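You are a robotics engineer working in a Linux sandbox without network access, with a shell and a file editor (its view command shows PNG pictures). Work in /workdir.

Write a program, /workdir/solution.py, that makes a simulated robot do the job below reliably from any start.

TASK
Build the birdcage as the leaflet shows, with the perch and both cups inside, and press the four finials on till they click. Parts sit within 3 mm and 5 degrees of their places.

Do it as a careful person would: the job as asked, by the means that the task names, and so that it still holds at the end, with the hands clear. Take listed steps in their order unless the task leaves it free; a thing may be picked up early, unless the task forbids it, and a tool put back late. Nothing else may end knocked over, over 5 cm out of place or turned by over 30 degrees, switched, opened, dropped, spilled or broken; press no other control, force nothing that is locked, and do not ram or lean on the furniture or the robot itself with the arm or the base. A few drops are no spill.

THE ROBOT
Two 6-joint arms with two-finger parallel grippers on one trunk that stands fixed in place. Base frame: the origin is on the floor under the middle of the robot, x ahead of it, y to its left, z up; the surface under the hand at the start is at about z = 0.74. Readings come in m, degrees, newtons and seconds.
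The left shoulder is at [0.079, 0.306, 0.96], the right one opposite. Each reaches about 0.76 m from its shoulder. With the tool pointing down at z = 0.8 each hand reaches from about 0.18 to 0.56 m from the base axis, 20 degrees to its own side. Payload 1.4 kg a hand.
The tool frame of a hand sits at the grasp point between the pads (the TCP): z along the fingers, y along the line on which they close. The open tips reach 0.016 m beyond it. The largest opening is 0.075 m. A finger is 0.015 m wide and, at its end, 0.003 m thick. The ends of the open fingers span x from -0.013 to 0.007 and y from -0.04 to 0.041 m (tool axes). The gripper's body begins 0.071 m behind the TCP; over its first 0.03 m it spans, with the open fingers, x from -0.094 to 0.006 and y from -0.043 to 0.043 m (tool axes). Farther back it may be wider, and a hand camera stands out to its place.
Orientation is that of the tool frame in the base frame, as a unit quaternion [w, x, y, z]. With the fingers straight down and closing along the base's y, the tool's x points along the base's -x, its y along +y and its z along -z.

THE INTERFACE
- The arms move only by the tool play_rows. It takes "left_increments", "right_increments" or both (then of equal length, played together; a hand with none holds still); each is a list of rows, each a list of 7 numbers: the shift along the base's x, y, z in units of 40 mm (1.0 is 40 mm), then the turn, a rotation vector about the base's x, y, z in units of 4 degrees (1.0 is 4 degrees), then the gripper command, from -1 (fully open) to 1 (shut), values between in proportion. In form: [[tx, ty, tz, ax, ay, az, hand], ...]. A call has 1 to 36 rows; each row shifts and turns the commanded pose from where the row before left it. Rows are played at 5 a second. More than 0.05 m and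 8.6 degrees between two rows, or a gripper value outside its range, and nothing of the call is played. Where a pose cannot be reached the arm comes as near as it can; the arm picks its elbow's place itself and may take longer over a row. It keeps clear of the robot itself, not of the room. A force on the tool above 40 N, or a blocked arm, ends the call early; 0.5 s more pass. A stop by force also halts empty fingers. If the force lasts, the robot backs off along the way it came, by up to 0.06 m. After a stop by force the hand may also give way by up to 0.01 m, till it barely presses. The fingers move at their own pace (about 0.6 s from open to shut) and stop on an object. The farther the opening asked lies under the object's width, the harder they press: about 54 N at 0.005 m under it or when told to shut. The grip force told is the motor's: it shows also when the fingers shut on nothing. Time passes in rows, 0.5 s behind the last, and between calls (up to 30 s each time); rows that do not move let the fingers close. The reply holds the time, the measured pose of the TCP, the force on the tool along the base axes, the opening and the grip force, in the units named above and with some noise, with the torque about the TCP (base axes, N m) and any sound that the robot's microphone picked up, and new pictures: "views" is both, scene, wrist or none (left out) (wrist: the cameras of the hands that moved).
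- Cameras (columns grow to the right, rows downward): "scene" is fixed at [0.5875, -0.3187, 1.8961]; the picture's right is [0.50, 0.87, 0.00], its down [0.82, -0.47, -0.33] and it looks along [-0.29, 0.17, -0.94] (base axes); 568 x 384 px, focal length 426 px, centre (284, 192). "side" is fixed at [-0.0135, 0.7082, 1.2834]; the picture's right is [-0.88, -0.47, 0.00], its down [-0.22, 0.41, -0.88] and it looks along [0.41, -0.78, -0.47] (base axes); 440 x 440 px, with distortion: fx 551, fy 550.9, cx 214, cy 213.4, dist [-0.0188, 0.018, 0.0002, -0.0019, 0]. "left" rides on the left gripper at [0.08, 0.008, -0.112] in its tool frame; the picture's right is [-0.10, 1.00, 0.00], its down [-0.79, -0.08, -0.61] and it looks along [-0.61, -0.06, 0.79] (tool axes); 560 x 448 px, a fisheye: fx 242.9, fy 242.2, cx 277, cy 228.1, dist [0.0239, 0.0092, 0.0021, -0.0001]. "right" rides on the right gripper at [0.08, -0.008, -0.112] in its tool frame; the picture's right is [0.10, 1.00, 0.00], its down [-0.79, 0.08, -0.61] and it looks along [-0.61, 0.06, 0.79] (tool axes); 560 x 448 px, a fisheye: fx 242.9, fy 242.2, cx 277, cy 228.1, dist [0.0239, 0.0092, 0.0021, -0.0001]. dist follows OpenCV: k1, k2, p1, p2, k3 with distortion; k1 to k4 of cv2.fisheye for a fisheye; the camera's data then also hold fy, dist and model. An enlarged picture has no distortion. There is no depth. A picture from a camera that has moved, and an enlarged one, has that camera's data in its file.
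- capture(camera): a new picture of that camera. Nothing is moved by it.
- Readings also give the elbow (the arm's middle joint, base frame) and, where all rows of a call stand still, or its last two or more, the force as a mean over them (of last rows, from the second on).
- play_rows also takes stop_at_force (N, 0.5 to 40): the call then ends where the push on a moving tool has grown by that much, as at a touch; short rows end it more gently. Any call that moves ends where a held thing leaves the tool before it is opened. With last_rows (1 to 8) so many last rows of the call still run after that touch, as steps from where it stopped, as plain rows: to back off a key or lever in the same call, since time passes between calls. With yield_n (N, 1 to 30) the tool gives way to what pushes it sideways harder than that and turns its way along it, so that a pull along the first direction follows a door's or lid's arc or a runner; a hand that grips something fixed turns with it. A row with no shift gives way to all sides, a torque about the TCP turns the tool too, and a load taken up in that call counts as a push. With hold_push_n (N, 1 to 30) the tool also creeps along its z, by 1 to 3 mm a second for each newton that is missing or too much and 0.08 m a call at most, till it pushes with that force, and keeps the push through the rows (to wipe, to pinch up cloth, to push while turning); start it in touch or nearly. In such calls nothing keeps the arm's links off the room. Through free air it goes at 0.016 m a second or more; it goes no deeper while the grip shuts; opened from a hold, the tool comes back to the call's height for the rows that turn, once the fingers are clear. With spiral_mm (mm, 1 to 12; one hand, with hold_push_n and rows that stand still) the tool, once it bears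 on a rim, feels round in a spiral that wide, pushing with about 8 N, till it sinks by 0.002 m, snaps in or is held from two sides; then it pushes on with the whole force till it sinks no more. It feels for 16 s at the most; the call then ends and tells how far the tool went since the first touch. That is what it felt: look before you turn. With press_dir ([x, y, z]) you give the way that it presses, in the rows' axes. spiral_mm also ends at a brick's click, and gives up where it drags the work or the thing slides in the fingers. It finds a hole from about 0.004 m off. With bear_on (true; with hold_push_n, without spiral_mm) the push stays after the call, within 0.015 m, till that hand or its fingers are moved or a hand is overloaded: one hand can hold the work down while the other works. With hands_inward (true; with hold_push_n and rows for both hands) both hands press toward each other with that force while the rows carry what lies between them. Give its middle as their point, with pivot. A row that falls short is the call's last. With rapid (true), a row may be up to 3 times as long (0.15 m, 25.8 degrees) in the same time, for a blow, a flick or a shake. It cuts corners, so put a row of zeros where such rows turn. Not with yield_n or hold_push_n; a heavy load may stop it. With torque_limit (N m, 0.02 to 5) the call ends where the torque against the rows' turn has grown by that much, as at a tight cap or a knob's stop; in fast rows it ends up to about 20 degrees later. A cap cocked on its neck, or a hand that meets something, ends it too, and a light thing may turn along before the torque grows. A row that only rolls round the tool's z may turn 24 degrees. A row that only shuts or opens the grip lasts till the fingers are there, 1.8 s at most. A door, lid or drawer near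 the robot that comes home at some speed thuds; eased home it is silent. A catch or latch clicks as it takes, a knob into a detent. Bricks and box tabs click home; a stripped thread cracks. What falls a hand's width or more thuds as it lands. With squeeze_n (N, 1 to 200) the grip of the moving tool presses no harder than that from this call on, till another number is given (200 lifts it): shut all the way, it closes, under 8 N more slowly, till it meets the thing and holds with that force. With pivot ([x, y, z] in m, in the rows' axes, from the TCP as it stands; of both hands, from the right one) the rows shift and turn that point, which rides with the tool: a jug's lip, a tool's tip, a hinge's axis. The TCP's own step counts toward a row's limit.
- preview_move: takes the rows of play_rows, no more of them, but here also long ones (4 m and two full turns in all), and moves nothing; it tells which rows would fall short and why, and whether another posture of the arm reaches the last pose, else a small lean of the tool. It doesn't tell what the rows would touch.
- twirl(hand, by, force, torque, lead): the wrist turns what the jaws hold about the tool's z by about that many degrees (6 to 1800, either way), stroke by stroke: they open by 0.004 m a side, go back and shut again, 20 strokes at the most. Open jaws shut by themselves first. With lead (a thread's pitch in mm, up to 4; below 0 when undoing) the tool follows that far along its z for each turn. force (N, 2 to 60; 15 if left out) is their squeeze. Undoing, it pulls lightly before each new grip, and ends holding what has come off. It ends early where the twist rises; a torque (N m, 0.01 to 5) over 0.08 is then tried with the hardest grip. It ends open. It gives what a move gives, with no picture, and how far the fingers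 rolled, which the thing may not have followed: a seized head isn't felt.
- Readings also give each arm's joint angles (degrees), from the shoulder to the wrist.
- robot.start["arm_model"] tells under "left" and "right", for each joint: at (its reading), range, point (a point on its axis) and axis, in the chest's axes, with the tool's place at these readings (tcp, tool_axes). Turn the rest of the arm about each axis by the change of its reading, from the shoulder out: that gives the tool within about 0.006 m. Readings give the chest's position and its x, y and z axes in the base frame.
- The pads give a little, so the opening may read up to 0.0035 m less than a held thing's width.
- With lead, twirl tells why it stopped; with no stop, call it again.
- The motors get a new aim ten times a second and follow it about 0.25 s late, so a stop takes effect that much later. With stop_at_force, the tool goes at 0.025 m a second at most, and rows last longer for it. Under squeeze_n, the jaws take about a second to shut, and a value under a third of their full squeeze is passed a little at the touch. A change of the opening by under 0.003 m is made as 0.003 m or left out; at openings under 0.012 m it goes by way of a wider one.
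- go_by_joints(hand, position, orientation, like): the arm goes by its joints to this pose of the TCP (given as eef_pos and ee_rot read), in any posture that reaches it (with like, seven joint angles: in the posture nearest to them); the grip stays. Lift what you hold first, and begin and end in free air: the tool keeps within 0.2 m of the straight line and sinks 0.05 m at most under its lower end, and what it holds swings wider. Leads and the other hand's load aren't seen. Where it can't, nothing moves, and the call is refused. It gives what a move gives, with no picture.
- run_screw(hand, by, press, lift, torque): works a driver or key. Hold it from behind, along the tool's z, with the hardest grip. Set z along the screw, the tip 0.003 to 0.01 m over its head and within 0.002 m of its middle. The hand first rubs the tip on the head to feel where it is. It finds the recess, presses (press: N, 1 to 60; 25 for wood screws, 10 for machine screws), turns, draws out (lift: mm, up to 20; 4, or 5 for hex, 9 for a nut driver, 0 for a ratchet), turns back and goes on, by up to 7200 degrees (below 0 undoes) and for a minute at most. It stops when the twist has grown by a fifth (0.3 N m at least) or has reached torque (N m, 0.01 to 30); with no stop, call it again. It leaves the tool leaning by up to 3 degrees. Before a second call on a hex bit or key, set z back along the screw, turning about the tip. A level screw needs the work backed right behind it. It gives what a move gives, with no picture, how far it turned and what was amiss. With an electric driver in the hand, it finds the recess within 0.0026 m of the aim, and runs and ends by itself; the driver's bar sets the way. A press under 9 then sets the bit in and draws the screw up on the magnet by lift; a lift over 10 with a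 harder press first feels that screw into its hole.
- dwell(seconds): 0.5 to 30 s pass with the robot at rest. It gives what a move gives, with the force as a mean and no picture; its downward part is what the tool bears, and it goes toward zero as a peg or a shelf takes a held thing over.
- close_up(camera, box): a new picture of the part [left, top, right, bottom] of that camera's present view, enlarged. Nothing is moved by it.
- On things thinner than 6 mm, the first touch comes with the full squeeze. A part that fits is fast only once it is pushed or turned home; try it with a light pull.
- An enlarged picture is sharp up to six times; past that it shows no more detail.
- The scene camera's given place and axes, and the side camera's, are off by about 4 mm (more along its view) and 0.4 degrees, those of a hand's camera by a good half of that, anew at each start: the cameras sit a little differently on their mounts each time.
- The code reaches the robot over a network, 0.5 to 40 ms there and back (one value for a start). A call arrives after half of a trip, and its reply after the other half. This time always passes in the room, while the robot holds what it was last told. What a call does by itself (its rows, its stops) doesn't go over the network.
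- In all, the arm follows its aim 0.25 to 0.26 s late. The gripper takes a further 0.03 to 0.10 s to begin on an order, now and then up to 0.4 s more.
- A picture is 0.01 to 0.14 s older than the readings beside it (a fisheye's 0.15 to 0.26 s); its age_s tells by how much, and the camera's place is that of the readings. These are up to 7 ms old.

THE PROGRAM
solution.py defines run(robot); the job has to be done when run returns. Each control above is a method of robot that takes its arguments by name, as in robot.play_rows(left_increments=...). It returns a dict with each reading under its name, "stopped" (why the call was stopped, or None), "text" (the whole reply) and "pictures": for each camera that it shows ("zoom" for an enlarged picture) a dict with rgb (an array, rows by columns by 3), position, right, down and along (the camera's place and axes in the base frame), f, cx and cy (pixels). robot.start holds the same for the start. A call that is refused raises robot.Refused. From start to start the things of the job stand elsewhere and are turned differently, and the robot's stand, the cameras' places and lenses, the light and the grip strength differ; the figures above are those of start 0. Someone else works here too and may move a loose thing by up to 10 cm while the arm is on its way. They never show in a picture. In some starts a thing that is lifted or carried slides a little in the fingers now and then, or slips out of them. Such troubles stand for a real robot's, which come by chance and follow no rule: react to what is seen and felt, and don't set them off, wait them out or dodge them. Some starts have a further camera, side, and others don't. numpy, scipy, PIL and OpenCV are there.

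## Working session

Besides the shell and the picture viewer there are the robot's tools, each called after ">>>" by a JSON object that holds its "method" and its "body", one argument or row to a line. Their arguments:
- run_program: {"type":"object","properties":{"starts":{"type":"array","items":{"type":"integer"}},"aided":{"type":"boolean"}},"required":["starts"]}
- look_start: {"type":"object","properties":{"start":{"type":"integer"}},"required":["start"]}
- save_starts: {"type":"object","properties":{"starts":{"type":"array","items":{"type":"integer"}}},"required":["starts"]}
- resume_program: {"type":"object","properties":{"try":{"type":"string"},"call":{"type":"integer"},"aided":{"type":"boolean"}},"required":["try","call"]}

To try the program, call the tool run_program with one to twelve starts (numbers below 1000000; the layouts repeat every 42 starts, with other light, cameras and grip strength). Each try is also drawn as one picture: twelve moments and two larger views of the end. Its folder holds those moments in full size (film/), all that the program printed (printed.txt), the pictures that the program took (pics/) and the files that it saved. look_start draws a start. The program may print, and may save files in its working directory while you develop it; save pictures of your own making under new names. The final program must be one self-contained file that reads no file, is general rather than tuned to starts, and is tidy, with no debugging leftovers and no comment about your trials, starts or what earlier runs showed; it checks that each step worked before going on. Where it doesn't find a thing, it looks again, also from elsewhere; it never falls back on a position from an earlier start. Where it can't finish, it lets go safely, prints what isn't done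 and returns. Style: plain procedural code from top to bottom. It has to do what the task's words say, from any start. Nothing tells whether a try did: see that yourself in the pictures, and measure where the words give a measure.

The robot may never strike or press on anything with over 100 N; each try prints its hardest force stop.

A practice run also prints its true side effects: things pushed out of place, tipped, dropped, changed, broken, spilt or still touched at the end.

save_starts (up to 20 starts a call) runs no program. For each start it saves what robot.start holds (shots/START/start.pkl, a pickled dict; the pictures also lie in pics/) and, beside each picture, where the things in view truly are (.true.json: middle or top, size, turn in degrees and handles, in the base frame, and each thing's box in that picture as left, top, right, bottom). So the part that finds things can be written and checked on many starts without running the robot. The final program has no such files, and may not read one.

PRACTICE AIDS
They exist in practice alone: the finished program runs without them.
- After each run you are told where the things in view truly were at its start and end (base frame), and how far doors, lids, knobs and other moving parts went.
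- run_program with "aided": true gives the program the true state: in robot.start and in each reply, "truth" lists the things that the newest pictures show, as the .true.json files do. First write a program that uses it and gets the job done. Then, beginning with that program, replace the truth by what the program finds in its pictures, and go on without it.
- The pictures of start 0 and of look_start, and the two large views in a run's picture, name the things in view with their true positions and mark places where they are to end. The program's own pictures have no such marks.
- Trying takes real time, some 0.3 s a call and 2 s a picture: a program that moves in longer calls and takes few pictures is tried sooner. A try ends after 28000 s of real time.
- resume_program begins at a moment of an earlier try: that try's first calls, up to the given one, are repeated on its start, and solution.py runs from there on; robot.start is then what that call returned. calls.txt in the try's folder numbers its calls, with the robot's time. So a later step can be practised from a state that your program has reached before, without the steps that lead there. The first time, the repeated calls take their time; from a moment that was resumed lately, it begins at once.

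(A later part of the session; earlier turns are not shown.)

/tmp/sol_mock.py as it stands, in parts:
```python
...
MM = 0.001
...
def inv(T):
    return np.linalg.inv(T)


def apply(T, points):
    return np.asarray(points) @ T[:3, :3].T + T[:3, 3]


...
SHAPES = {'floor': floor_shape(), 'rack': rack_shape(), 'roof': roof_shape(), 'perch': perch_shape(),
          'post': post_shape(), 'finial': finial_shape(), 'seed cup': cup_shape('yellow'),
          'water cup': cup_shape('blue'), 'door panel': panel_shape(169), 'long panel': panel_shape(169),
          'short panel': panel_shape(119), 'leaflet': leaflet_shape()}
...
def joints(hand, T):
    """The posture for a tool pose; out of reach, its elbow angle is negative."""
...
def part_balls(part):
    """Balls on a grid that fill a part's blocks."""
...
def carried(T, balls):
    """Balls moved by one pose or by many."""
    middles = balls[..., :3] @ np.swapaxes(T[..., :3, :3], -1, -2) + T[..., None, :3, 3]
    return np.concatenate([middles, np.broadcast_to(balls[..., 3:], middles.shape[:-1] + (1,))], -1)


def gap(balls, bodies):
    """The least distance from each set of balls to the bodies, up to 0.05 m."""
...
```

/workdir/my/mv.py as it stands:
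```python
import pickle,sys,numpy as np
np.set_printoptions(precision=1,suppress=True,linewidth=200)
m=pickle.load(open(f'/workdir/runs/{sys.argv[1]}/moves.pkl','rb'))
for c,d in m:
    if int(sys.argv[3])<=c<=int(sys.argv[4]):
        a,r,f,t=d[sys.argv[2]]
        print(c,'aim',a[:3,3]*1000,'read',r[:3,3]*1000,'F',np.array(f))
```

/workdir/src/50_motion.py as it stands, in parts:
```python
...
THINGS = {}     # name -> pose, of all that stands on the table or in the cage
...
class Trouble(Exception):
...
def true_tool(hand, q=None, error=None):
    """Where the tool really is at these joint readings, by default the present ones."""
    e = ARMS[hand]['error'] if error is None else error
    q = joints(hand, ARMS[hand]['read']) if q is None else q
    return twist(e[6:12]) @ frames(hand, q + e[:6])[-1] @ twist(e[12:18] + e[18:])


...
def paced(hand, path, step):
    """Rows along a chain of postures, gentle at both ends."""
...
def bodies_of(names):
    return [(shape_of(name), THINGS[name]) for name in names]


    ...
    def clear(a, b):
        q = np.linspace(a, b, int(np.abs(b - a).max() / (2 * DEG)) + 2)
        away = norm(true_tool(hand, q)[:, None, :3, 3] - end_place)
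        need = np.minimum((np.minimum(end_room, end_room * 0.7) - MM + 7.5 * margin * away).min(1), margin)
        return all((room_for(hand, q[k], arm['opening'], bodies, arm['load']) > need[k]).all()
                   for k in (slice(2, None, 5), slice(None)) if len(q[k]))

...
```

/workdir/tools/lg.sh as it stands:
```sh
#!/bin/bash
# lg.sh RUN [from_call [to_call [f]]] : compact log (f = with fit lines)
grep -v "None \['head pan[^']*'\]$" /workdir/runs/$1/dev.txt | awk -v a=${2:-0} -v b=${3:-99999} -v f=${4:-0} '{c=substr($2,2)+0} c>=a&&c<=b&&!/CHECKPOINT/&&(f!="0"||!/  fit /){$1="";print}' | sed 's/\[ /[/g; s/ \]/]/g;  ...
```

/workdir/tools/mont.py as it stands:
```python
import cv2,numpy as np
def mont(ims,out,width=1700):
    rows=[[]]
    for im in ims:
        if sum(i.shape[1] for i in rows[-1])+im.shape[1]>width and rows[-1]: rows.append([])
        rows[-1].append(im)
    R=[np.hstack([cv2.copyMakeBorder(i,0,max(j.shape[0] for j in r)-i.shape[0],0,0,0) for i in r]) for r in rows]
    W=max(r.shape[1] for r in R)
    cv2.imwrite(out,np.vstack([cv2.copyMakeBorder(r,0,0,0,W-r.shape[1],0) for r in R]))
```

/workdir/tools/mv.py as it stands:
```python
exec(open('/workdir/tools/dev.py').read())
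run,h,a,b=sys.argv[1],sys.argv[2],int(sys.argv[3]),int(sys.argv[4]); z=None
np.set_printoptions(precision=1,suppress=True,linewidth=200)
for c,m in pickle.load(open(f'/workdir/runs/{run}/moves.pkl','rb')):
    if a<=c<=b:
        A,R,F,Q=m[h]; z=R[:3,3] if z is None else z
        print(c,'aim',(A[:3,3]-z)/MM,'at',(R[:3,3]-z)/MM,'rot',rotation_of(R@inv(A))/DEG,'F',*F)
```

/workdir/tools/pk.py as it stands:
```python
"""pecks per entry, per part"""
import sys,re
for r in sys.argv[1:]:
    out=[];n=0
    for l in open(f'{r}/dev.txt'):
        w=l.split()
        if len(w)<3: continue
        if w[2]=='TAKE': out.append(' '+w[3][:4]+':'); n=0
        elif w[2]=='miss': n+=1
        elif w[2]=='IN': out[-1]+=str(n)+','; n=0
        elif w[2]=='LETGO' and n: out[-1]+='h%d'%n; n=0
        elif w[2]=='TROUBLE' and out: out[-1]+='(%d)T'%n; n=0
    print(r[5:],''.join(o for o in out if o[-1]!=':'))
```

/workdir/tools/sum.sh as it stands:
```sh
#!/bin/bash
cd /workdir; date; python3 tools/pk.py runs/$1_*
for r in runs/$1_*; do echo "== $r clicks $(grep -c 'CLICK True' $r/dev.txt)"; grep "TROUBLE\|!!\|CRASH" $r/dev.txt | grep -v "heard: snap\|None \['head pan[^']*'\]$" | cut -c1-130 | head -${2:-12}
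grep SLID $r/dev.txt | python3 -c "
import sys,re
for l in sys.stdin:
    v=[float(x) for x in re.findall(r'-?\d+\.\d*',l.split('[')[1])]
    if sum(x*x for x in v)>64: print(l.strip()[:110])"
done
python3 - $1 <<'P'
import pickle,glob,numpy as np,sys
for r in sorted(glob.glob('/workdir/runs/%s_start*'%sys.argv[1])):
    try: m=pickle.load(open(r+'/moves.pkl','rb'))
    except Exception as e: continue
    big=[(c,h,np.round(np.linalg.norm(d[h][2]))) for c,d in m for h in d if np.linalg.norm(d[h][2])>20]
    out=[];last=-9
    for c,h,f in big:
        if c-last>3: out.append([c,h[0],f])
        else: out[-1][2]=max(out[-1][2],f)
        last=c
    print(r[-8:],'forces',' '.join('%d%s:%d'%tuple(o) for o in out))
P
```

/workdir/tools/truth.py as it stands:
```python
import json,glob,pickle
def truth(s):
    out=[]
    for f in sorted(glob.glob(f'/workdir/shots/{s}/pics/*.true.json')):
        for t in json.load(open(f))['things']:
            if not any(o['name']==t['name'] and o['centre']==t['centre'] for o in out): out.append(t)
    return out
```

>>> {"method": "run_program", "body": {
  "starts": [129,131,132,133]
}}

```text
start 129: the program ran to its end; ended at 1266 s after 995 calls; force stops 0; side effects: none; picture: runs/030_start129/film.png
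truly, at the start (base frame, m): cage floor middle [0.442, -0.138, 0.752], turned -4.0 degrees; grooved post middle [0.487, 0.271, 0.829], turned -90.0 degrees; grooved post middle [0.543, 0.271, 0.829], turned -90.0 degrees; grooved post middle [0.487, 0.219, 0.829], turned -90.0 degrees; grooved post middle [0.543, 0.219, 0.829], turned -90.0 degrees; perch middle [0.4, 0.235, 0.787], turned -90.0 degrees; seed cup middle [0.267, -0.178, 0.756], turned 152.0 degrees; water cup middle [0.622, -0.092, 0.756], turned -94.0 degrees; short panel middle [0.505, 0.159, 0.81], turned 0.0 degrees; short panel middle [0.505, 0.113, 0.81], turned 0.0 degrees; long plain panel middle [0.505, 0.067, 0.81], turned 0.0 degrees; door panel middle [0.505, 0.021, 0.81], turned 0.0 degrees; cage roof middle [0.469, -0.605, 0.78], turned 37.0 degrees; finial middle [0.638, -0.173, 0.749], turned -7.0 degrees; finial middle [0.457, -0.363, 0.749], turned -3.0 degrees; finial middle [0.387, -0.323, 0.749], turned 136.0 degrees
truly, at the end (base frame, m): cage floor middle [0.299, 0.087, 0.752], turned 90.0 degrees; grooved post middle [0.364, -0.003, 0.831], turned 90.0 degrees; grooved post middle [0.235, 0.177, 0.831], turned -90.0 degrees; grooved post middle [0.234, -0.003, 0.831], turned 0.0 degrees; grooved post middle [0.365, 0.177, 0.831], turned 180.0 degrees; perch middle [0.281, 0.087, 0.789], turned -90.0 degrees; water cup middle [0.328, 0.136, 0.772], turned -2.0 degrees; short panel middle [0.3, 0.178, 0.828], turned 0.0 degrees; short panel middle [0.299, -0.003, 0.828], turned 0.0 degrees; long plain panel middle [0.235, 0.088, 0.828], turned -90.0 degrees; door panel middle [0.365, 0.088, 0.828], turned -90.0 degrees; cage roof middle [0.299, 0.087, 0.935], turned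 90.0 degrees; finial middle [0.235, 0.177, 0.915], turned -73.0 degrees; finial middle [0.364, -0.003, 0.915], turned -160.0 degrees; finial middle [0.365, 0.178, 0.915], turned -156.0 degrees; finial middle [0.234, -0.003, 0.915], turned 179.0 degrees
clock 1266.1 calls 995 cpu 245

start 131: the program ran to its end; ended at 920 s after 679 calls; force stops 0; side effects: none; picture: runs/030_start131/film.png
truly, at the start (base frame, m): cage floor middle [0.489, -0.178, 0.752], turned 170.0 degrees; grooved post middle [0.437, 0.321, 0.829], turned -90.0 degrees; grooved post middle [0.493, 0.321, 0.829], turned -90.0 degrees; grooved post middle [0.437, 0.269, 0.829], turned -90.0 degrees; grooved post middle [0.493, 0.269, 0.829], turned -90.0 degrees; perch middle [0.35, 0.285, 0.787], turned -90.0 degrees; seed cup middle [0.454, -0.338, 0.756], turned -85.0 degrees; water cup middle [0.323, -0.087, 0.756], turned -3.0 degrees; short panel middle [0.455, 0.209, 0.81], turned 0.0 degrees; short panel middle [0.455, 0.163, 0.81], turned 0.0 degrees; long plain panel middle [0.455, 0.117, 0.81], turned 0.0 degrees; door panel middle [0.455, 0.071, 0.81], turned 0.0 degrees; cage roof middle [0.411, -0.567, 0.78], turned -178.0 degrees; finial middle [0.266, -0.167, 0.749], turned 113.0 degrees; finial middle [0.328, -0.252, 0.749], turned 158.0 degrees; finial middle [0.497, 0.018, 0.749], turned -30.0 degrees
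truly, at the end (base frame, m): cage floor middle [0.324, -0.056, 0.752], turned 0.0 degrees; grooved post middle [0.377, 0.327, 0.763], turned 49.0 degrees; grooved post middle [0.493, 0.321, 0.829], turned -90.0 degrees; grooved post middle [0.233, -0.121, 0.831], turned 0.0 degrees; grooved post middle [0.234, 0.01, 0.831], turned -90.0 degrees; perch middle [0.323, -0.038, 0.789], turned 180.0 degrees; seed cup middle [0.274, -0.084, 0.772], turned -88.0 degrees; water cup middle [0.374, -0.084, 0.772], turned -32.0 degrees; short panel middle [0.455, 0.209, 0.81], turned 0.0 degrees; short panel middle [0.455, 0.163, 0.81], turned 0.0 degrees; long plain panel middle [0.455, 0.117, 0.81], turned 0.0 degrees; door panel middle [0.455, 0.071, 0.81], turned 0.0 degrees; cage roof middle [0.411, -0.567, 0.78], turned -178.0 degrees; finial middle [0.293, 0.162, 0.752], turned -92.0 degrees; finial middle [0.309, -0.314, 0.752], turned -103.0 degrees; finial middle [0.288, 0.411, 0.752], turned 75.0 degrees
Given up: the post 2 is not where it was. Not fitted: post 2, post 4, long panel, short panel 1, short panel 2, door panel, roof, finial 1, finial 2, finial 3, finial 4
clock 919.8 calls 679 cpu 169

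start 132: the program ran to its end; ended at 1261 s after 1030 calls; force stops 0; side effects: none; picture: runs/030_start132/film.png
truly, at the start (base frame, m): cage floor middle [0.289, 0.068, 0.752], turned -176.0 degrees; grooved post middle [0.387, 0.471, 0.829], turned -90.0 degrees; grooved post middle [0.443, 0.471, 0.829], turned -90.0 degrees; grooved post middle [0.387, 0.419, 0.829], turned -90.0 degrees; grooved post middle [0.443, 0.419, 0.829], turned -90.0 degrees; perch middle [0.3, 0.435, 0.787], turned -90.0 degrees; seed cup middle [0.489, -0.004, 0.756], turned 20.0 degrees; water cup middle [0.295, -0.089, 0.756], turned 154.0 degrees; short panel middle [0.405, 0.359, 0.81], turned 0.0 degrees; short panel middle [0.405, 0.313, 0.81], turned 0.0 degrees; long plain panel middle [0.405, 0.267, 0.81], turned 0.0 degrees; door panel middle [0.405, 0.221, 0.81], turned 0.0 degrees; cage roof middle [0.46, -0.313, 0.78], turned -176.0 degrees; finial middle [0.46, -0.088, 0.749], turned 24.0 degrees; finial middle [0.356, -0.165, 0.749], turned -163.0 degrees; finial middle [0.411, -0.064, 0.749], turned 63.0 degrees
truly, at the end (base frame, m): cage floor middle [0.373, 0.081, 0.752], turned -165.0 degrees; grooved post middle [0.269, 0.121, 0.831], turned -75.0 degrees; grooved post middle [0.477, 0.041, 0.831], turned 105.0 degrees; grooved post middle [0.444, 0.167, 0.831], turned -165.0 degrees; grooved post middle [0.303, -0.005, 0.831], turned 15.0 degrees; perch middle [0.378, 0.063, 0.789], turned -165.0 degrees; seed cup middle [0.414, 0.121, 0.772], turned -9.0 degrees; water cup middle [0.318, 0.095, 0.772], turned 152.0 degrees; short panel middle [0.286, 0.057, 0.828], turned -75.0 degrees; short panel middle [0.461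, 0.103, 0.828], turned -75.0 degrees; long plain panel middle [0.39, 0.018, 0.828], turned 15.0 degrees; door panel middle [0.357, 0.144, 0.828], turned 15.0 degrees; cage roof middle [0.373, 0.081, 0.935], turned -165.0 degrees; finial middle [0.269, 0.121, 0.915], turned -160.0 degrees; finial middle [0.444, 0.167, 0.915], turned 38.0 degrees; finial middle [0.478, 0.041, 0.915], turned -167.0 degrees
clock 1260.5 calls 1030 cpu 215

start 133: the program ran to its end; ended at 1222 s after 963 calls; force stops 0; side effects: none; picture: runs/030_start133/film.png
truly, at the start (base frame, m): cage floor middle [0.396, -0.065, 0.752], turned -94.0 degrees; grooved post middle [0.387, 0.371, 0.829], turned -90.0 degrees; grooved post middle [0.443, 0.371, 0.829], turned -90.0 degrees; grooved post middle [0.387, 0.319, 0.829], turned -90.0 degrees; grooved post middle [0.443, 0.319, 0.829], turned -90.0 degrees; perch middle [0.3, 0.335, 0.787], turned -90.0 degrees; seed cup middle [0.258, 0.037, 0.756], turned 40.0 degrees; water cup middle [0.421, -0.288, 0.756], turned -167.0 degrees; short panel middle [0.405, 0.259, 0.81], turned 0.0 degrees; short panel middle [0.405, 0.213, 0.81], turned 0.0 degrees; long plain panel middle [0.405, 0.167, 0.81], turned 0.0 degrees; door panel middle [0.405, 0.121, 0.81], turned 0.0 degrees; cage roof middle [0.54, -0.484, 0.78], turned -66.0 degrees; finial middle [0.225, -0.289, 0.749], turned -140.0 degrees; finial middle [0.434, -0.223, 0.749], turned -85.0 degrees; finial middle [0.536, -0.055, 0.749], turned -148.0 degrees
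truly, at the end (base frame, m): cage floor middle [0.323, -0.004, 0.752], turned 0.0 degrees; grooved post middle [0.414, 0.061, 0.831], turned 179.0 degrees; grooved post middle [0.413, -0.069, 0.831], turned 90.0 degrees; grooved post middle [0.232, -0.068, 0.831], turned -1.0 degrees; grooved post middle [0.234, 0.062, 0.831], turned -90.0 degrees; perch middle [0.323, 0.014, 0.789], turned 180.0 degrees; seed cup middle [0.272, -0.031, 0.772], turned 26.0 degrees; water cup middle [0.373, -0.033, 0.772], turned 27.0 degrees; short panel middle [0.413, -0.004, 0.828], turned -90.0 degrees; short panel middle [0.233, -0.003, 0.828], turned -90.0 degrees; long plain panel middle [0.324, 0.061, 0.828], turned 0.0 degrees; door panel middle [0.323, -0.069, 0.828], turned -1.0 degrees; cage roof middle [0.323, -0.004, 0.935], turned -1.0 degrees; finial middle [0.414, 0.061, 0.915], turned -119.0 degrees; finial middle [0.232, -0.068, 0.915], turned -122.0 degrees; finial middle [0.413, -0.069, 0.915], turned -72.0 degrees
clock 1222.5 calls 963 cpu 205
```

```bash
cd /workdir; tools/sum.sh 030; W=190 tools/lg.sh 030_start131 330 | grep -v "REST\|held" | head -90;  W=190 tools/lg.sh 030_start129 | grep "cup"
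```

```text
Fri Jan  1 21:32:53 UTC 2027
030_start129  seed:2, wate:2, perc:1, post:1, post:2, post:2, post:1, shor:2,2, long:2,2, shor:2,2, door:2,2, roof:2,10,2,2,h1 fini:1, fini:1, fini:1, fini:2,
030_start131  fini:(0)T seed:1, wate:1, perc:1, post:1, post:(0)T post:(0)T post:(0)T post:(0)T post:(0)T post:1, post:(0)T post:(0)T post:(0)T post:(0)T post:(0)T post:(0)T post:(0)T(0)T
030_start132  fini:(0)T fini:(0)T seed:2, wate:2, perc:1, post:2, post:2, post:1, post:1, long:2,2, shor:2,2, shor:2,2, door:2,2, roof:2,2,2,1,h1 fini:1, fini:1, fini:1, fini:1,
030_start133  seed:1, wate:1, perc:1, post:1, post:1, post:2, post:1, long:2,2, shor:2,2, shor:2,2, door:2,2, roof:4,2,2,2,h1 fini:1, fini:1, fini:1, fini:1,
== runs/030_start129 clicks 4
== runs/030_start131 clicks 0
 330.5 #219 TROUBLE the finial 4 is not where it was
 627.8 #465 !! play_rows stopped in row 8 (left hand): the held thing left the tool; the commanded pose is now the measured one ['
 627.8 #465 TROUBLE the post 2 slipped out of the fingers
 702.4 #503 TROUBLE the post 2 is not where it was
 717.7 #515 TROUBLE the post 4 is not where it was
 735.1 #529 TROUBLE the post 2 is not where it was
 758.0 #545 TROUBLE the post 2 is not where it was
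 819.3 #596 TROUBLE the post 4 is not where it was
 835.9 #610 TROUBLE the post 2 is not where it was
 850.5 #622 TROUBLE the post 4 is not where it was
 866.9 #636 TROUBLE the post 2 is not where it was
 883.0 #650 TROUBLE the post 2 is not where it was
== runs/030_start132 clicks 4
 224.3 #154 TROUBLE the finial 4 is not where it was
 246.3 #175 TROUBLE the finial 4 is not where it was
== runs/030_start133 clicks 4
start129 forces 852r:20 897r:23
start131 forces 215r:22
start132 forces 884r:24 929r:24
start133 forces 827r:20 870r:21
#336 TOUCH [6.8 -2.2 -1] [-.2 .2 -.3] F [.9 1.9 7.6]
#339 miss [5.61 -2.91 0] [5.6 -2.9 0] [-.1 .1 -.2] F [.9 1.9 7.6]
#342 IN [.2 .6 -5.9] [.1 .1 -.2] F [.1 1 -.2]
#345 LETGO seed cup [.1 1 -.1] [.1 .1 -.1] [-.5 0 10.5]
#349 SITS seed cup
#349 TAKE water cup right 4.00 [27 15 141 24 11 -89]>[35 35 104 31 5 -20] to [371 -88 756]/-30
#359 PATH water cup .03 3 .0s rows 19
#373 TOUCH [5.7 -3.3 -1.4] [-.2 .2 -.2] F [-4 -2.3 9.4]
#376 miss [4.58 -2.5 0] [4.6 -2.5 .1] [-.3 .4 -.1] F [-4 -2.3 9.4]
#379 IN [.9 .4 -4.9] [.2 .2 -.1] F [-1.1 -.2 11.2]
#379 LETGO water cup [.9 .4 3.1] [.2 .2 -.1] [-1.1 -.2 11.2]
#383 SITS water cup
#383 TAKE perch left 4.00 [-1 18 124 40 11 -93]>[-49 43 83 49 8 -50] to [321 -42 764]/-0
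#391 PATH perch .048 3 .2s rows 30
#404 TOUCH [-.1 -5.8 -.2] [.2 .1 0] F [-2.7 3.5 8.9]
#407 miss [3.08 -5.07 0] [3.1 -5.1 .1] [.2 -.6 .2] F [-2.7 3.5 8.9]
#410 IN [.8 .3 -7.6] [.2 -.2 .2] F [-.1 -.5 0]
#413 LETGO perch [.4 .5 .4] [.2 -.2 .2] [2.4 -2.5 8.6]
#417 SITS perch
#417 TAKE post 1 left 3.15 [-7 28 94 58 -9 82]>[-65 45 64 68 9 -67] to [229 -126 764]/-0
#426 PATH post 1 .04 3 2.9s rows 35
#439 TOUCH [-.9 -6.6 -.9] [-.2 .1 -.2] F [2 -4.6 8.6]
#442 miss [.34 -7.35 0] [.3 -7.4 .3] [-.1 -.7 .5] F [2 -4.6 8.6]
#445 IN [1.2 .1 -7.1] [.2 -.4 -0] F [.9 -2.7 -.6]
#450 LETGO post 1 [1.3 .6 .1] [.2 -.4 -0] [1.3 -4.2 11]
#454 SITS post 1
#454 TAKE post 2 left 3.09 [-9 33 91 65 40 -103]>[-43 47 68 36 -27 37] to [409 -127 764]/90
#463 PATH post 2 .048 3 2.0s rows 49
#465 TROUBLE the post 2 slipped out of the fingers
#495 TAKE post 2 left 4.00 [3 28 95 49 1 1]>[-56 19 106 51 9 -57] to [229 3 764]/-90
#503 TROUBLE the post 2 is not where it was
#511 TAKE post 4 left 2.75 [-8 45 70 73 40 -101]>[-44 48 67 37 -27 37] to [409 -127 764]/90
#515 TROUBLE the post 4 is not where it was
#523 TAKE post 2 left 2.37 [-9 33 91 65 40 -103]>[-43 48 67 36 -28 37] to [409 -127 764]/90
#529 TROUBLE the post 2 is not where it was
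#537 TAKE post 2 left 3.73 [-1 29 94 59 -4 87]>[-60 22 102 53 -2 29] to [229 3 764]/-90
#545 TROUBLE the post 2 is not where it was
#553 TAKE post 3 left 3.76 [-5 41 74 57 2 -6]>[-56 20 105 51 9 -58] to [229 3 764]/-90
#563 PATH post 3 .048 3 .7s rows 30
#577 TOUCH [-.2 7.3 .9] [0 -.3 .1] F [1 -1.7 8.6]
#580 miss [-.09 5.71 -0] [-.1 5.7 -.2] [.2 .1 -.1] F [1 -1.7 8.6]
#583 IN [-.2 -.4 -6.9] [.1 .1 -.1] F [-.2 .9 1.2]
#588 LETGO post 3 [.2 .3 -0] [.1 -0 0] [1.6 -1.6 9.1]
#592 SITS post 3
#592 TAKE post 4 left 2.09 [-6 44 71 71 35 -98]>[-45 51 60 45 -24 38] to [408 -127 764]/90
#596 TROUBLE the post 4 is not where it was
#604 TAKE post 2 left 1.71 [-7 31 92 63 36 -100]>[-45 51 60 45 -24 38] to [408 -127 764]/90
#610 TROUBLE the post 2 is not where it was
#618 TAKE post 4 left 1.36 [-6 44 72 71 36 -99]>[-45 51 60 44 -24 37] to [408 -127 764]/90
#622 TROUBLE the post 4 is not where it was
#630 TAKE post 2 left .99 [-7 32 92 63 36 -100]>[-45 51 60 44 -24 37] to [408 -127 764]/90
#636 TROUBLE the post 2 is not where it was
#644 TAKE post 2 left .65 [-7 32 92 63 36 -100]>[-45 51 60 44 -24 37] to [408 -127 764]/90
#650 TROUBLE the post 2 is not where it was
#658 TAKE post 2 left .64 [-7 32 92 63 36 -100]>[-45 51 60 44 -24 37] to [408 -127 764]/90
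#664 TROUBLE the post 2 is not where it was
#672 TAKE post 2 left .64 [-7 32 92 63 36 -100]>[-45 51 60 44 -24 37] to [408 -127 764]/90
#678 TROUBLE the post 2 is not where it was
#678 TROUBLE the post 2 is not where it was
#679 cpu 169.037211724
#13 water cup [.627 -.0993 .74] -.1
#13 seed cup [.271 -.1844 .74] .0
#205 TAKE seed cup right 4.00 [33 15 143 15 10 -55]>[52 44 89 37 6 -20] to [330 31 756]/-15
#216 PATH seed cup .03 3 .0s rows 17
#241 LETGO seed cup [.2 .2 .1] [.2 -.1 .1] [-1.7 -2.9 10.9]
#245 SITS seed cup
#245 TAKE water cup right 3.37 [20 62 63 19 -2 7]>[53 48 85 22 29 -44] to [331 130 756]/90
#258 PATH water cup .03 3 .2s rows 29
#286 LETGO water cup [.4 1.3 .5] [.7 .5 -0] [-.3 -1.1 11.6]
#290 SITS water cup
```

View /workdir/runs/030_start131/film.png

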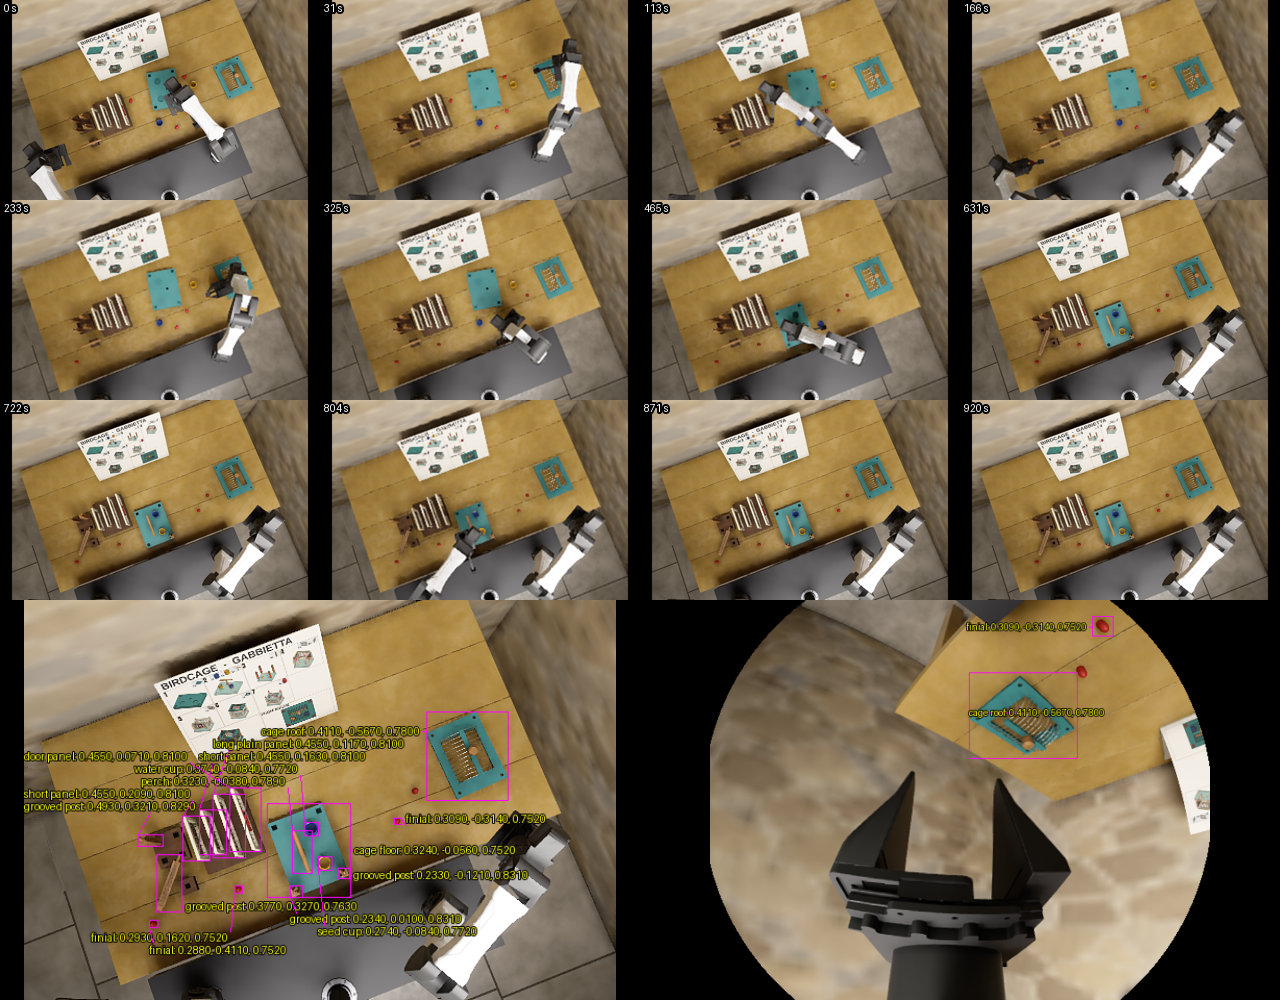

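```bash
cd /workdir && grep "#465" runs/030_start131/dev.txt | cut -c1-500; python3 my/mv.py 030_start131 left 458 466; cat > my/p131.py <<'E'
exec(open('/workdir/tools/dev.py').read())
import pickle
np.set_printoptions(precision=1,suppress=True,linewidth=200)
ck=pickle.load(open('/workdir/runs/030_start131/ck454.pkl','rb'))
for k,v in ck.items():
    if k in globals() and k!='NOTES': globals()[k].clear(); (globals()[k].update if isinstance(v,(dict,set)) else globals()[k].extend)(v)
m=dict(pickle.load(open('/workdir/runs/030_start131/moves.pkl','rb')))
P=[p for p in pickle.load(open('/workdir/runs/030_start131/paths.pkl','rb')) if p[0]==463][0][2:]
T0=THINGS.pop('post 2'); held=inv(true_tool('left',joints('left',m[462]['left'][1])))@T0
for a,b in zip(P,P[1:]):
  print()
  for qq in paced('left',[a,b],.03)[:14]:
    T=true_tool('left',qq); L=T@held
    balls=carried(L,part_balls(SHAPES['post']))
    g={n:gap(balls,bodies_of([n]))/MM for n in THINGS}
    f=lambda g:'%s %.0f'%(min(g,key=g.get),min(g.values()))
    print(T[:3,3]/MM,'end',apply(L,(0,0,-.016))/MM,'load',f(g))
E
python3 my/p131.py | head -36; W=190 tools/lg.sh 030_start131 511 515 f | tail -8; W=190 tools/lg.sh 030_start131 592 596 f | tail -6
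```

```text
 627.8 #465 !! play_rows stopped in row 8 (left hand): the held thing left the tool; the commanded pose is now the measured one ['heard: thud', 'stopped in row 8 (left hand): the held thing left the tool; the commanded pose is now the measured one']
 627.8 #465 TROUBLE the post 2 slipped out of the fingers
459 aim [439.3 320.7 887.7] read [439.9 320.  887.6] F [-0.3  0.9  1.3]
461 aim [439.5 321.9 865.8] read [439.9 321.5 865.7] F [-4.5  1.1  0.5]
462 aim [439.6 321.8 865.7] read [440.  322.3 865.8] F [-0.8  0.3  0.8]
463 aim [439.6 322.  900.8] read [439.8 322.5 899.3] F [-3.2  0.  -0.5]
464 aim [282.2 383.8 966.7] read [284.3 383.2 965.8] F [ 2.1 -1.  -0.4]
465 aim [ 338.6   10.1 1163. ] read [ 337.   283.  1006.7] F [-1.5  0.6  0. ]
466 aim [ 160.5  474.  1060.2] read [ 159.2  473.1 1059.7] F [0.2 0.1 0.4]

[421.8 316.8 906.6] end [421.8 316.3 785.6] load rack 24
[407.5 323.4 915.4] end [405.7 325.2 794.4] load rack 33
[386.5 332.6 927. ] end [381.9 337.6 806.1] load leaflet 50
[364.7 341.5 937.4] end [357.3 349.8 816.8] load leaflet 50
[342.2 350.2 946.5] end [332.  361.8 826.5] load leaflet 50
[319.2 358.6 954.4] end [306.  373.5 835. ] load leaflet 50
[295.6 366.7 960.9] end [279.5 384.9 842.3] load leaflet 50
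[278.9 372.2 964.7] end [260.6 392.6 846.8] load leaflet 50
[270.4 374.8 966.3] end [251.1 396.5 848.8] load leaflet 50

[274.6 369.1 968.1] end [254.  388.5 850.4] load leaflet 50
[282.7 357.5 972. ] end [259.4 372.8 854.2] load leaflet 50
[293.4 340.7 978. ] end [266.1 351.  860.5] load leaflet 50
[303.  324.  984.4] end [272.  330.3 867.6] load leaflet 50
[311.7 307.3 991.2] end [277.  310.7 875.3] load leaflet 50
[319.4 290.7 998.4] end [281.3 292.1 883.5] load leaflet 50
[ 326.2  274.2 1005.8] end [285.  274.6 892. ] load leaflet 50
[ 332.3  258.  1013.5] end [288.3 258.1 900.7] load leaflet 50
[ 337.5  242.  1021.3] end [291.4 242.6 909.4] load leaflet 50
[ 342.   226.1 1029.2] end [294.3 227.9 918. ] load leaflet 50
[ 345.8  210.5 1037.3] end [297.1 214.  926.5] load leaflet 50
[ 348.9  195.1 1045.4] end [300.  200.7 934.8] load leaflet 50
[ 351.5  179.9 1053.6] end [302.9 187.8 943. ] load leaflet 50
[ 353.4  164.8 1061.8] end [306.  175.2 950.9] load leaflet 50

[ 333.5  -11.8 1160.9] end [ 344.9   -5.7 1040.5] load leaflet 50
[ 342.4  -22.4 1147.8] end [ 353.   -16.6 1027.4] load leaflet 50
[ 354.2  -37.  1128.2] end [ 363.7  -31.6 1007.7] load leaflet 50
[ 365.   -50.7 1107.5] end [373.4 -45.7 986.8] load leaflet 50
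[ 374.7  -63.5 1085.6] end [381.9 -58.9 964.9] load leaflet 50
[ 383.4  -75.4 1062.8] end [389.4 -71.3 942. ] load leaflet 50
[ 390.9  -86.4 1039.2] end [395.7 -82.6 918.3] load leaflet 50
[ 397.1  -96.3 1014.7] end [400.8 -92.9 893.8] load leaflet 50
[ 402.2 -105.2  989.6] end [ 404.7 -102.2  868.6] load leaflet 50
[ 406.  -113.   963.9] end [ 407.3 -110.4  842.9] load leaflet 50
#511 fit 324 examine<spot ['rack'] x1 share .66 n 1670 [1.4 1.5 -4.4] [0 0 -.4]
#511 TAKE post 4 left 2.75 [-8 45 70 73 40 -101]>[-44 48 67 37 -27 37] to [409 -127 764]/90
#515 fit 325 locate<see ['post'] x1 share .37 n 693 [.7 3 .7] [.1 .2 .3]
#515 fit 326 locate<see ['post'] x1 share .36 n 693 [.6 3.2 .7] [.2 .2 .4]
#515 fit 327 locate<see ['post'] x1 share .36 n 693 [.5 3.2 .7] [.2 .2 .4]
#515 fit 328 locate<see ['post'] x1 share .36 n 693 [.5 3.2 .7] [.2 .2 .4]
#515 TROUBLE the post 4 is not where it was
#592 TAKE post 4 left 2.09 [-6 44 71 71 35 -98]>[-45 51 60 45 -24 38] to [408 -127 764]/90
#596 fit 369 locate<see ['post'] x1 share .37 n 650 [-.4 1.2 .7] [-.1 0 .3]
#596 fit 370 locate<see ['post'] x1 share .38 n 650 [-.4 1.3 .6] [-.2 0 .3]
#596 fit 371 locate<see ['post'] x1 share .38 n 650 [-.4 1.2 .6] [-.3 0 .3]
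#596 fit 372 locate<see ['post'] x1 share .38 n 650 [-.4 1.2 .6] [-.3 0 .3]
#596 TROUBLE the post 4 is not where it was
```

```bash
cd /workdir && cat exp/drops.py; ls runs/020_start0 | grep -v "^f0" ; ls runs/020_start0/pics | wc -l; ls runs/020_start0/pics | grep scene | head -30; sed -n 1,50p src/30_arms.py
```

```text
DROPS = {}
def run(robot):
    wake(robot); persist(robot, learn_arms); floor = work_place()
    rng = np.random.default_rng(int(robot.start['left_eef_pos'][0] * 1e4))
    for name in ['post 1', 'door panel', 'post 4', 'long panel', 'perch', 'post 2', 'short panel 2']:
        try:
            plan = best_of(plan_move(name, floor @ s, approach_of(name)) for s in SEATS[kind_of(name)])
            take(robot, plan); DROPS[name] = int(rng.integers(2, 9)); hand = plan['hand']
            travel(robot, hand, posture(hand, shift((approach_of(name) + 0.01) * Z) @ plan['goal'] @ inv(ARMS[hand]['load'][1])))
        except Trouble:
            pass
        try:
            for hand in ARMS: draw_back(robot, hand); park(robot, hand)
        except Trouble: pass
        cam = from_above(robot); cv2.imwrite(f'drop_{DEV["calls"]:04d}.png', enlarged(robot, 'scene', cam, np.array([[.2, -.1, .74], [.6, .45, .74], [.2, .45, .74], [.6, -.1, .74]]))['rgb'][..., ::-1])
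calls.txt
dev.txt
drop_0039.png
drop_0052.png
drop_0065.png
drop_0079.png
drop_0091.png
drop_0100.png
drop_0108.png
film
film.png
fits.pkl
moves.pkl
pics
printed.txt
solution.py
state.pkl
100
000_scene.json
000_scene.png
004_scene.json
004_scene.png
051_scene.json
051_scene.png
066_scene.json
066_scene.png
081_scene.json
081_scene.png
097_scene.json
097_scene.png
110_scene.json
110_scene.png
120_scene.json
120_scene.png
129_scene.json
129_scene.png
# ---------------------------------------------------------------- the arms

SIDE = {'left': 1, 'right': -1}
LOWEST = np.array([-140, -88, 27, -88, -88, -118]) * DEG
HIGHEST = np.array([140, 118, 175, 88, 88, 118]) * DEG
LINKS = [(2, 1, (0.06, 0, 0.96)), (1, 1, (0.02, 0, 0)), (1, 1, (0, 0, 0.264)), (1, 1, (-0.06, 0, 0.245)),
         (0, -1, (0, 0, 0.074)), (2, 1, (0, 0, 0))]      # axis, its sense, place on the link before
WRIST_TO_TOOL = shift(0.044, 0, 0.1663)
STIFFNESS = np.array([400, 400, 400, 40, 25, 25])       # of the joints, N m per radian
WIDEST = 0.075
FINGERTIP = np.array([0.002, 0, 0.015])                 # in the tool's frame


def frames(hand, q):
    """The frames of the six joints and of the tool, for one posture or many."""
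    q = np.asarray(q)
    T, result = shift(0, 0.3 * SIDE[hand], 0), []
    for k, (axis, sense, offset) in enumerate(LINKS):
        step = np.tile(shift(offset), q.shape[:-1] + (1, 1))
        i, j = (axis + 1) % 3, (axis + 2) % 3
        step[..., i, i] = step[..., j, j] = np.cos(q[..., k])
        step[..., j, i] = sense * np.sin(q[..., k])
        step[..., i, j] = -step[..., j, i]
        T = T @ step
        result.append(T)
    return result + [T @ WRIST_TO_TOOL]


def joints(hand, T):
    """The posture for a tool pose; out of reach, its elbow angle is negative."""
    x, z = T[..., :3, 0], T[..., :3, 2]
    wrist = (T @ inv(WRIST_TO_TOOL))[..., :3, 3] - [0.06, 0.3 * SIDE[hand], 0.96]
    azimuth = np.arctan2(wrist[..., 1], wrist[..., 0])
    c, s = np.cos(azimuth), np.sin(azimuth)
    pitch = np.arctan2(z[..., 0] * c + z[..., 1] * s, z[..., 2]) % (2 * np.pi)
    yaw = np.arcsin(np.clip(z[..., 1] * c - z[..., 0] * s, -1, 1))
    ahead = np.stack([np.cos(pitch) * c, np.cos(pitch) * s, -np.sin(pitch)], -1)
    roll = np.arctan2((ahead * np.cross(x, z)).sum(-1), (ahead * x).sum(-1))
    out = np.hypot(wrist[..., 0], wrist[..., 1]) - 0.02 - 0.074 * np.sin(pitch)
    up = wrist[..., 2] - 0.074 * np.cos(pitch)
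    upper, fore = 0.264, np.hypot(0.06, 0.245)
    cosine = (out ** 2 + up ** 2 - upper ** 2 - fore ** 2) / (2 * upper * fore)
    bent = np.arccos(np.clip(cosine, -1, 1))
    shoulder = np.arctan2(out, up) - np.arctan2(fore * np.sin(bent), upper + fore * np.cos(bent))
    elbow = np.where(cosine > 1, -cosine, bent + np.arctan2(0.06, 0.245))
    return np.stack([azimuth, shoulder, elbow, pitch - shoulder - elbow, yaw, roll], -1)


def leeway(q):
    """How far a posture is from the joints' limits."""
```

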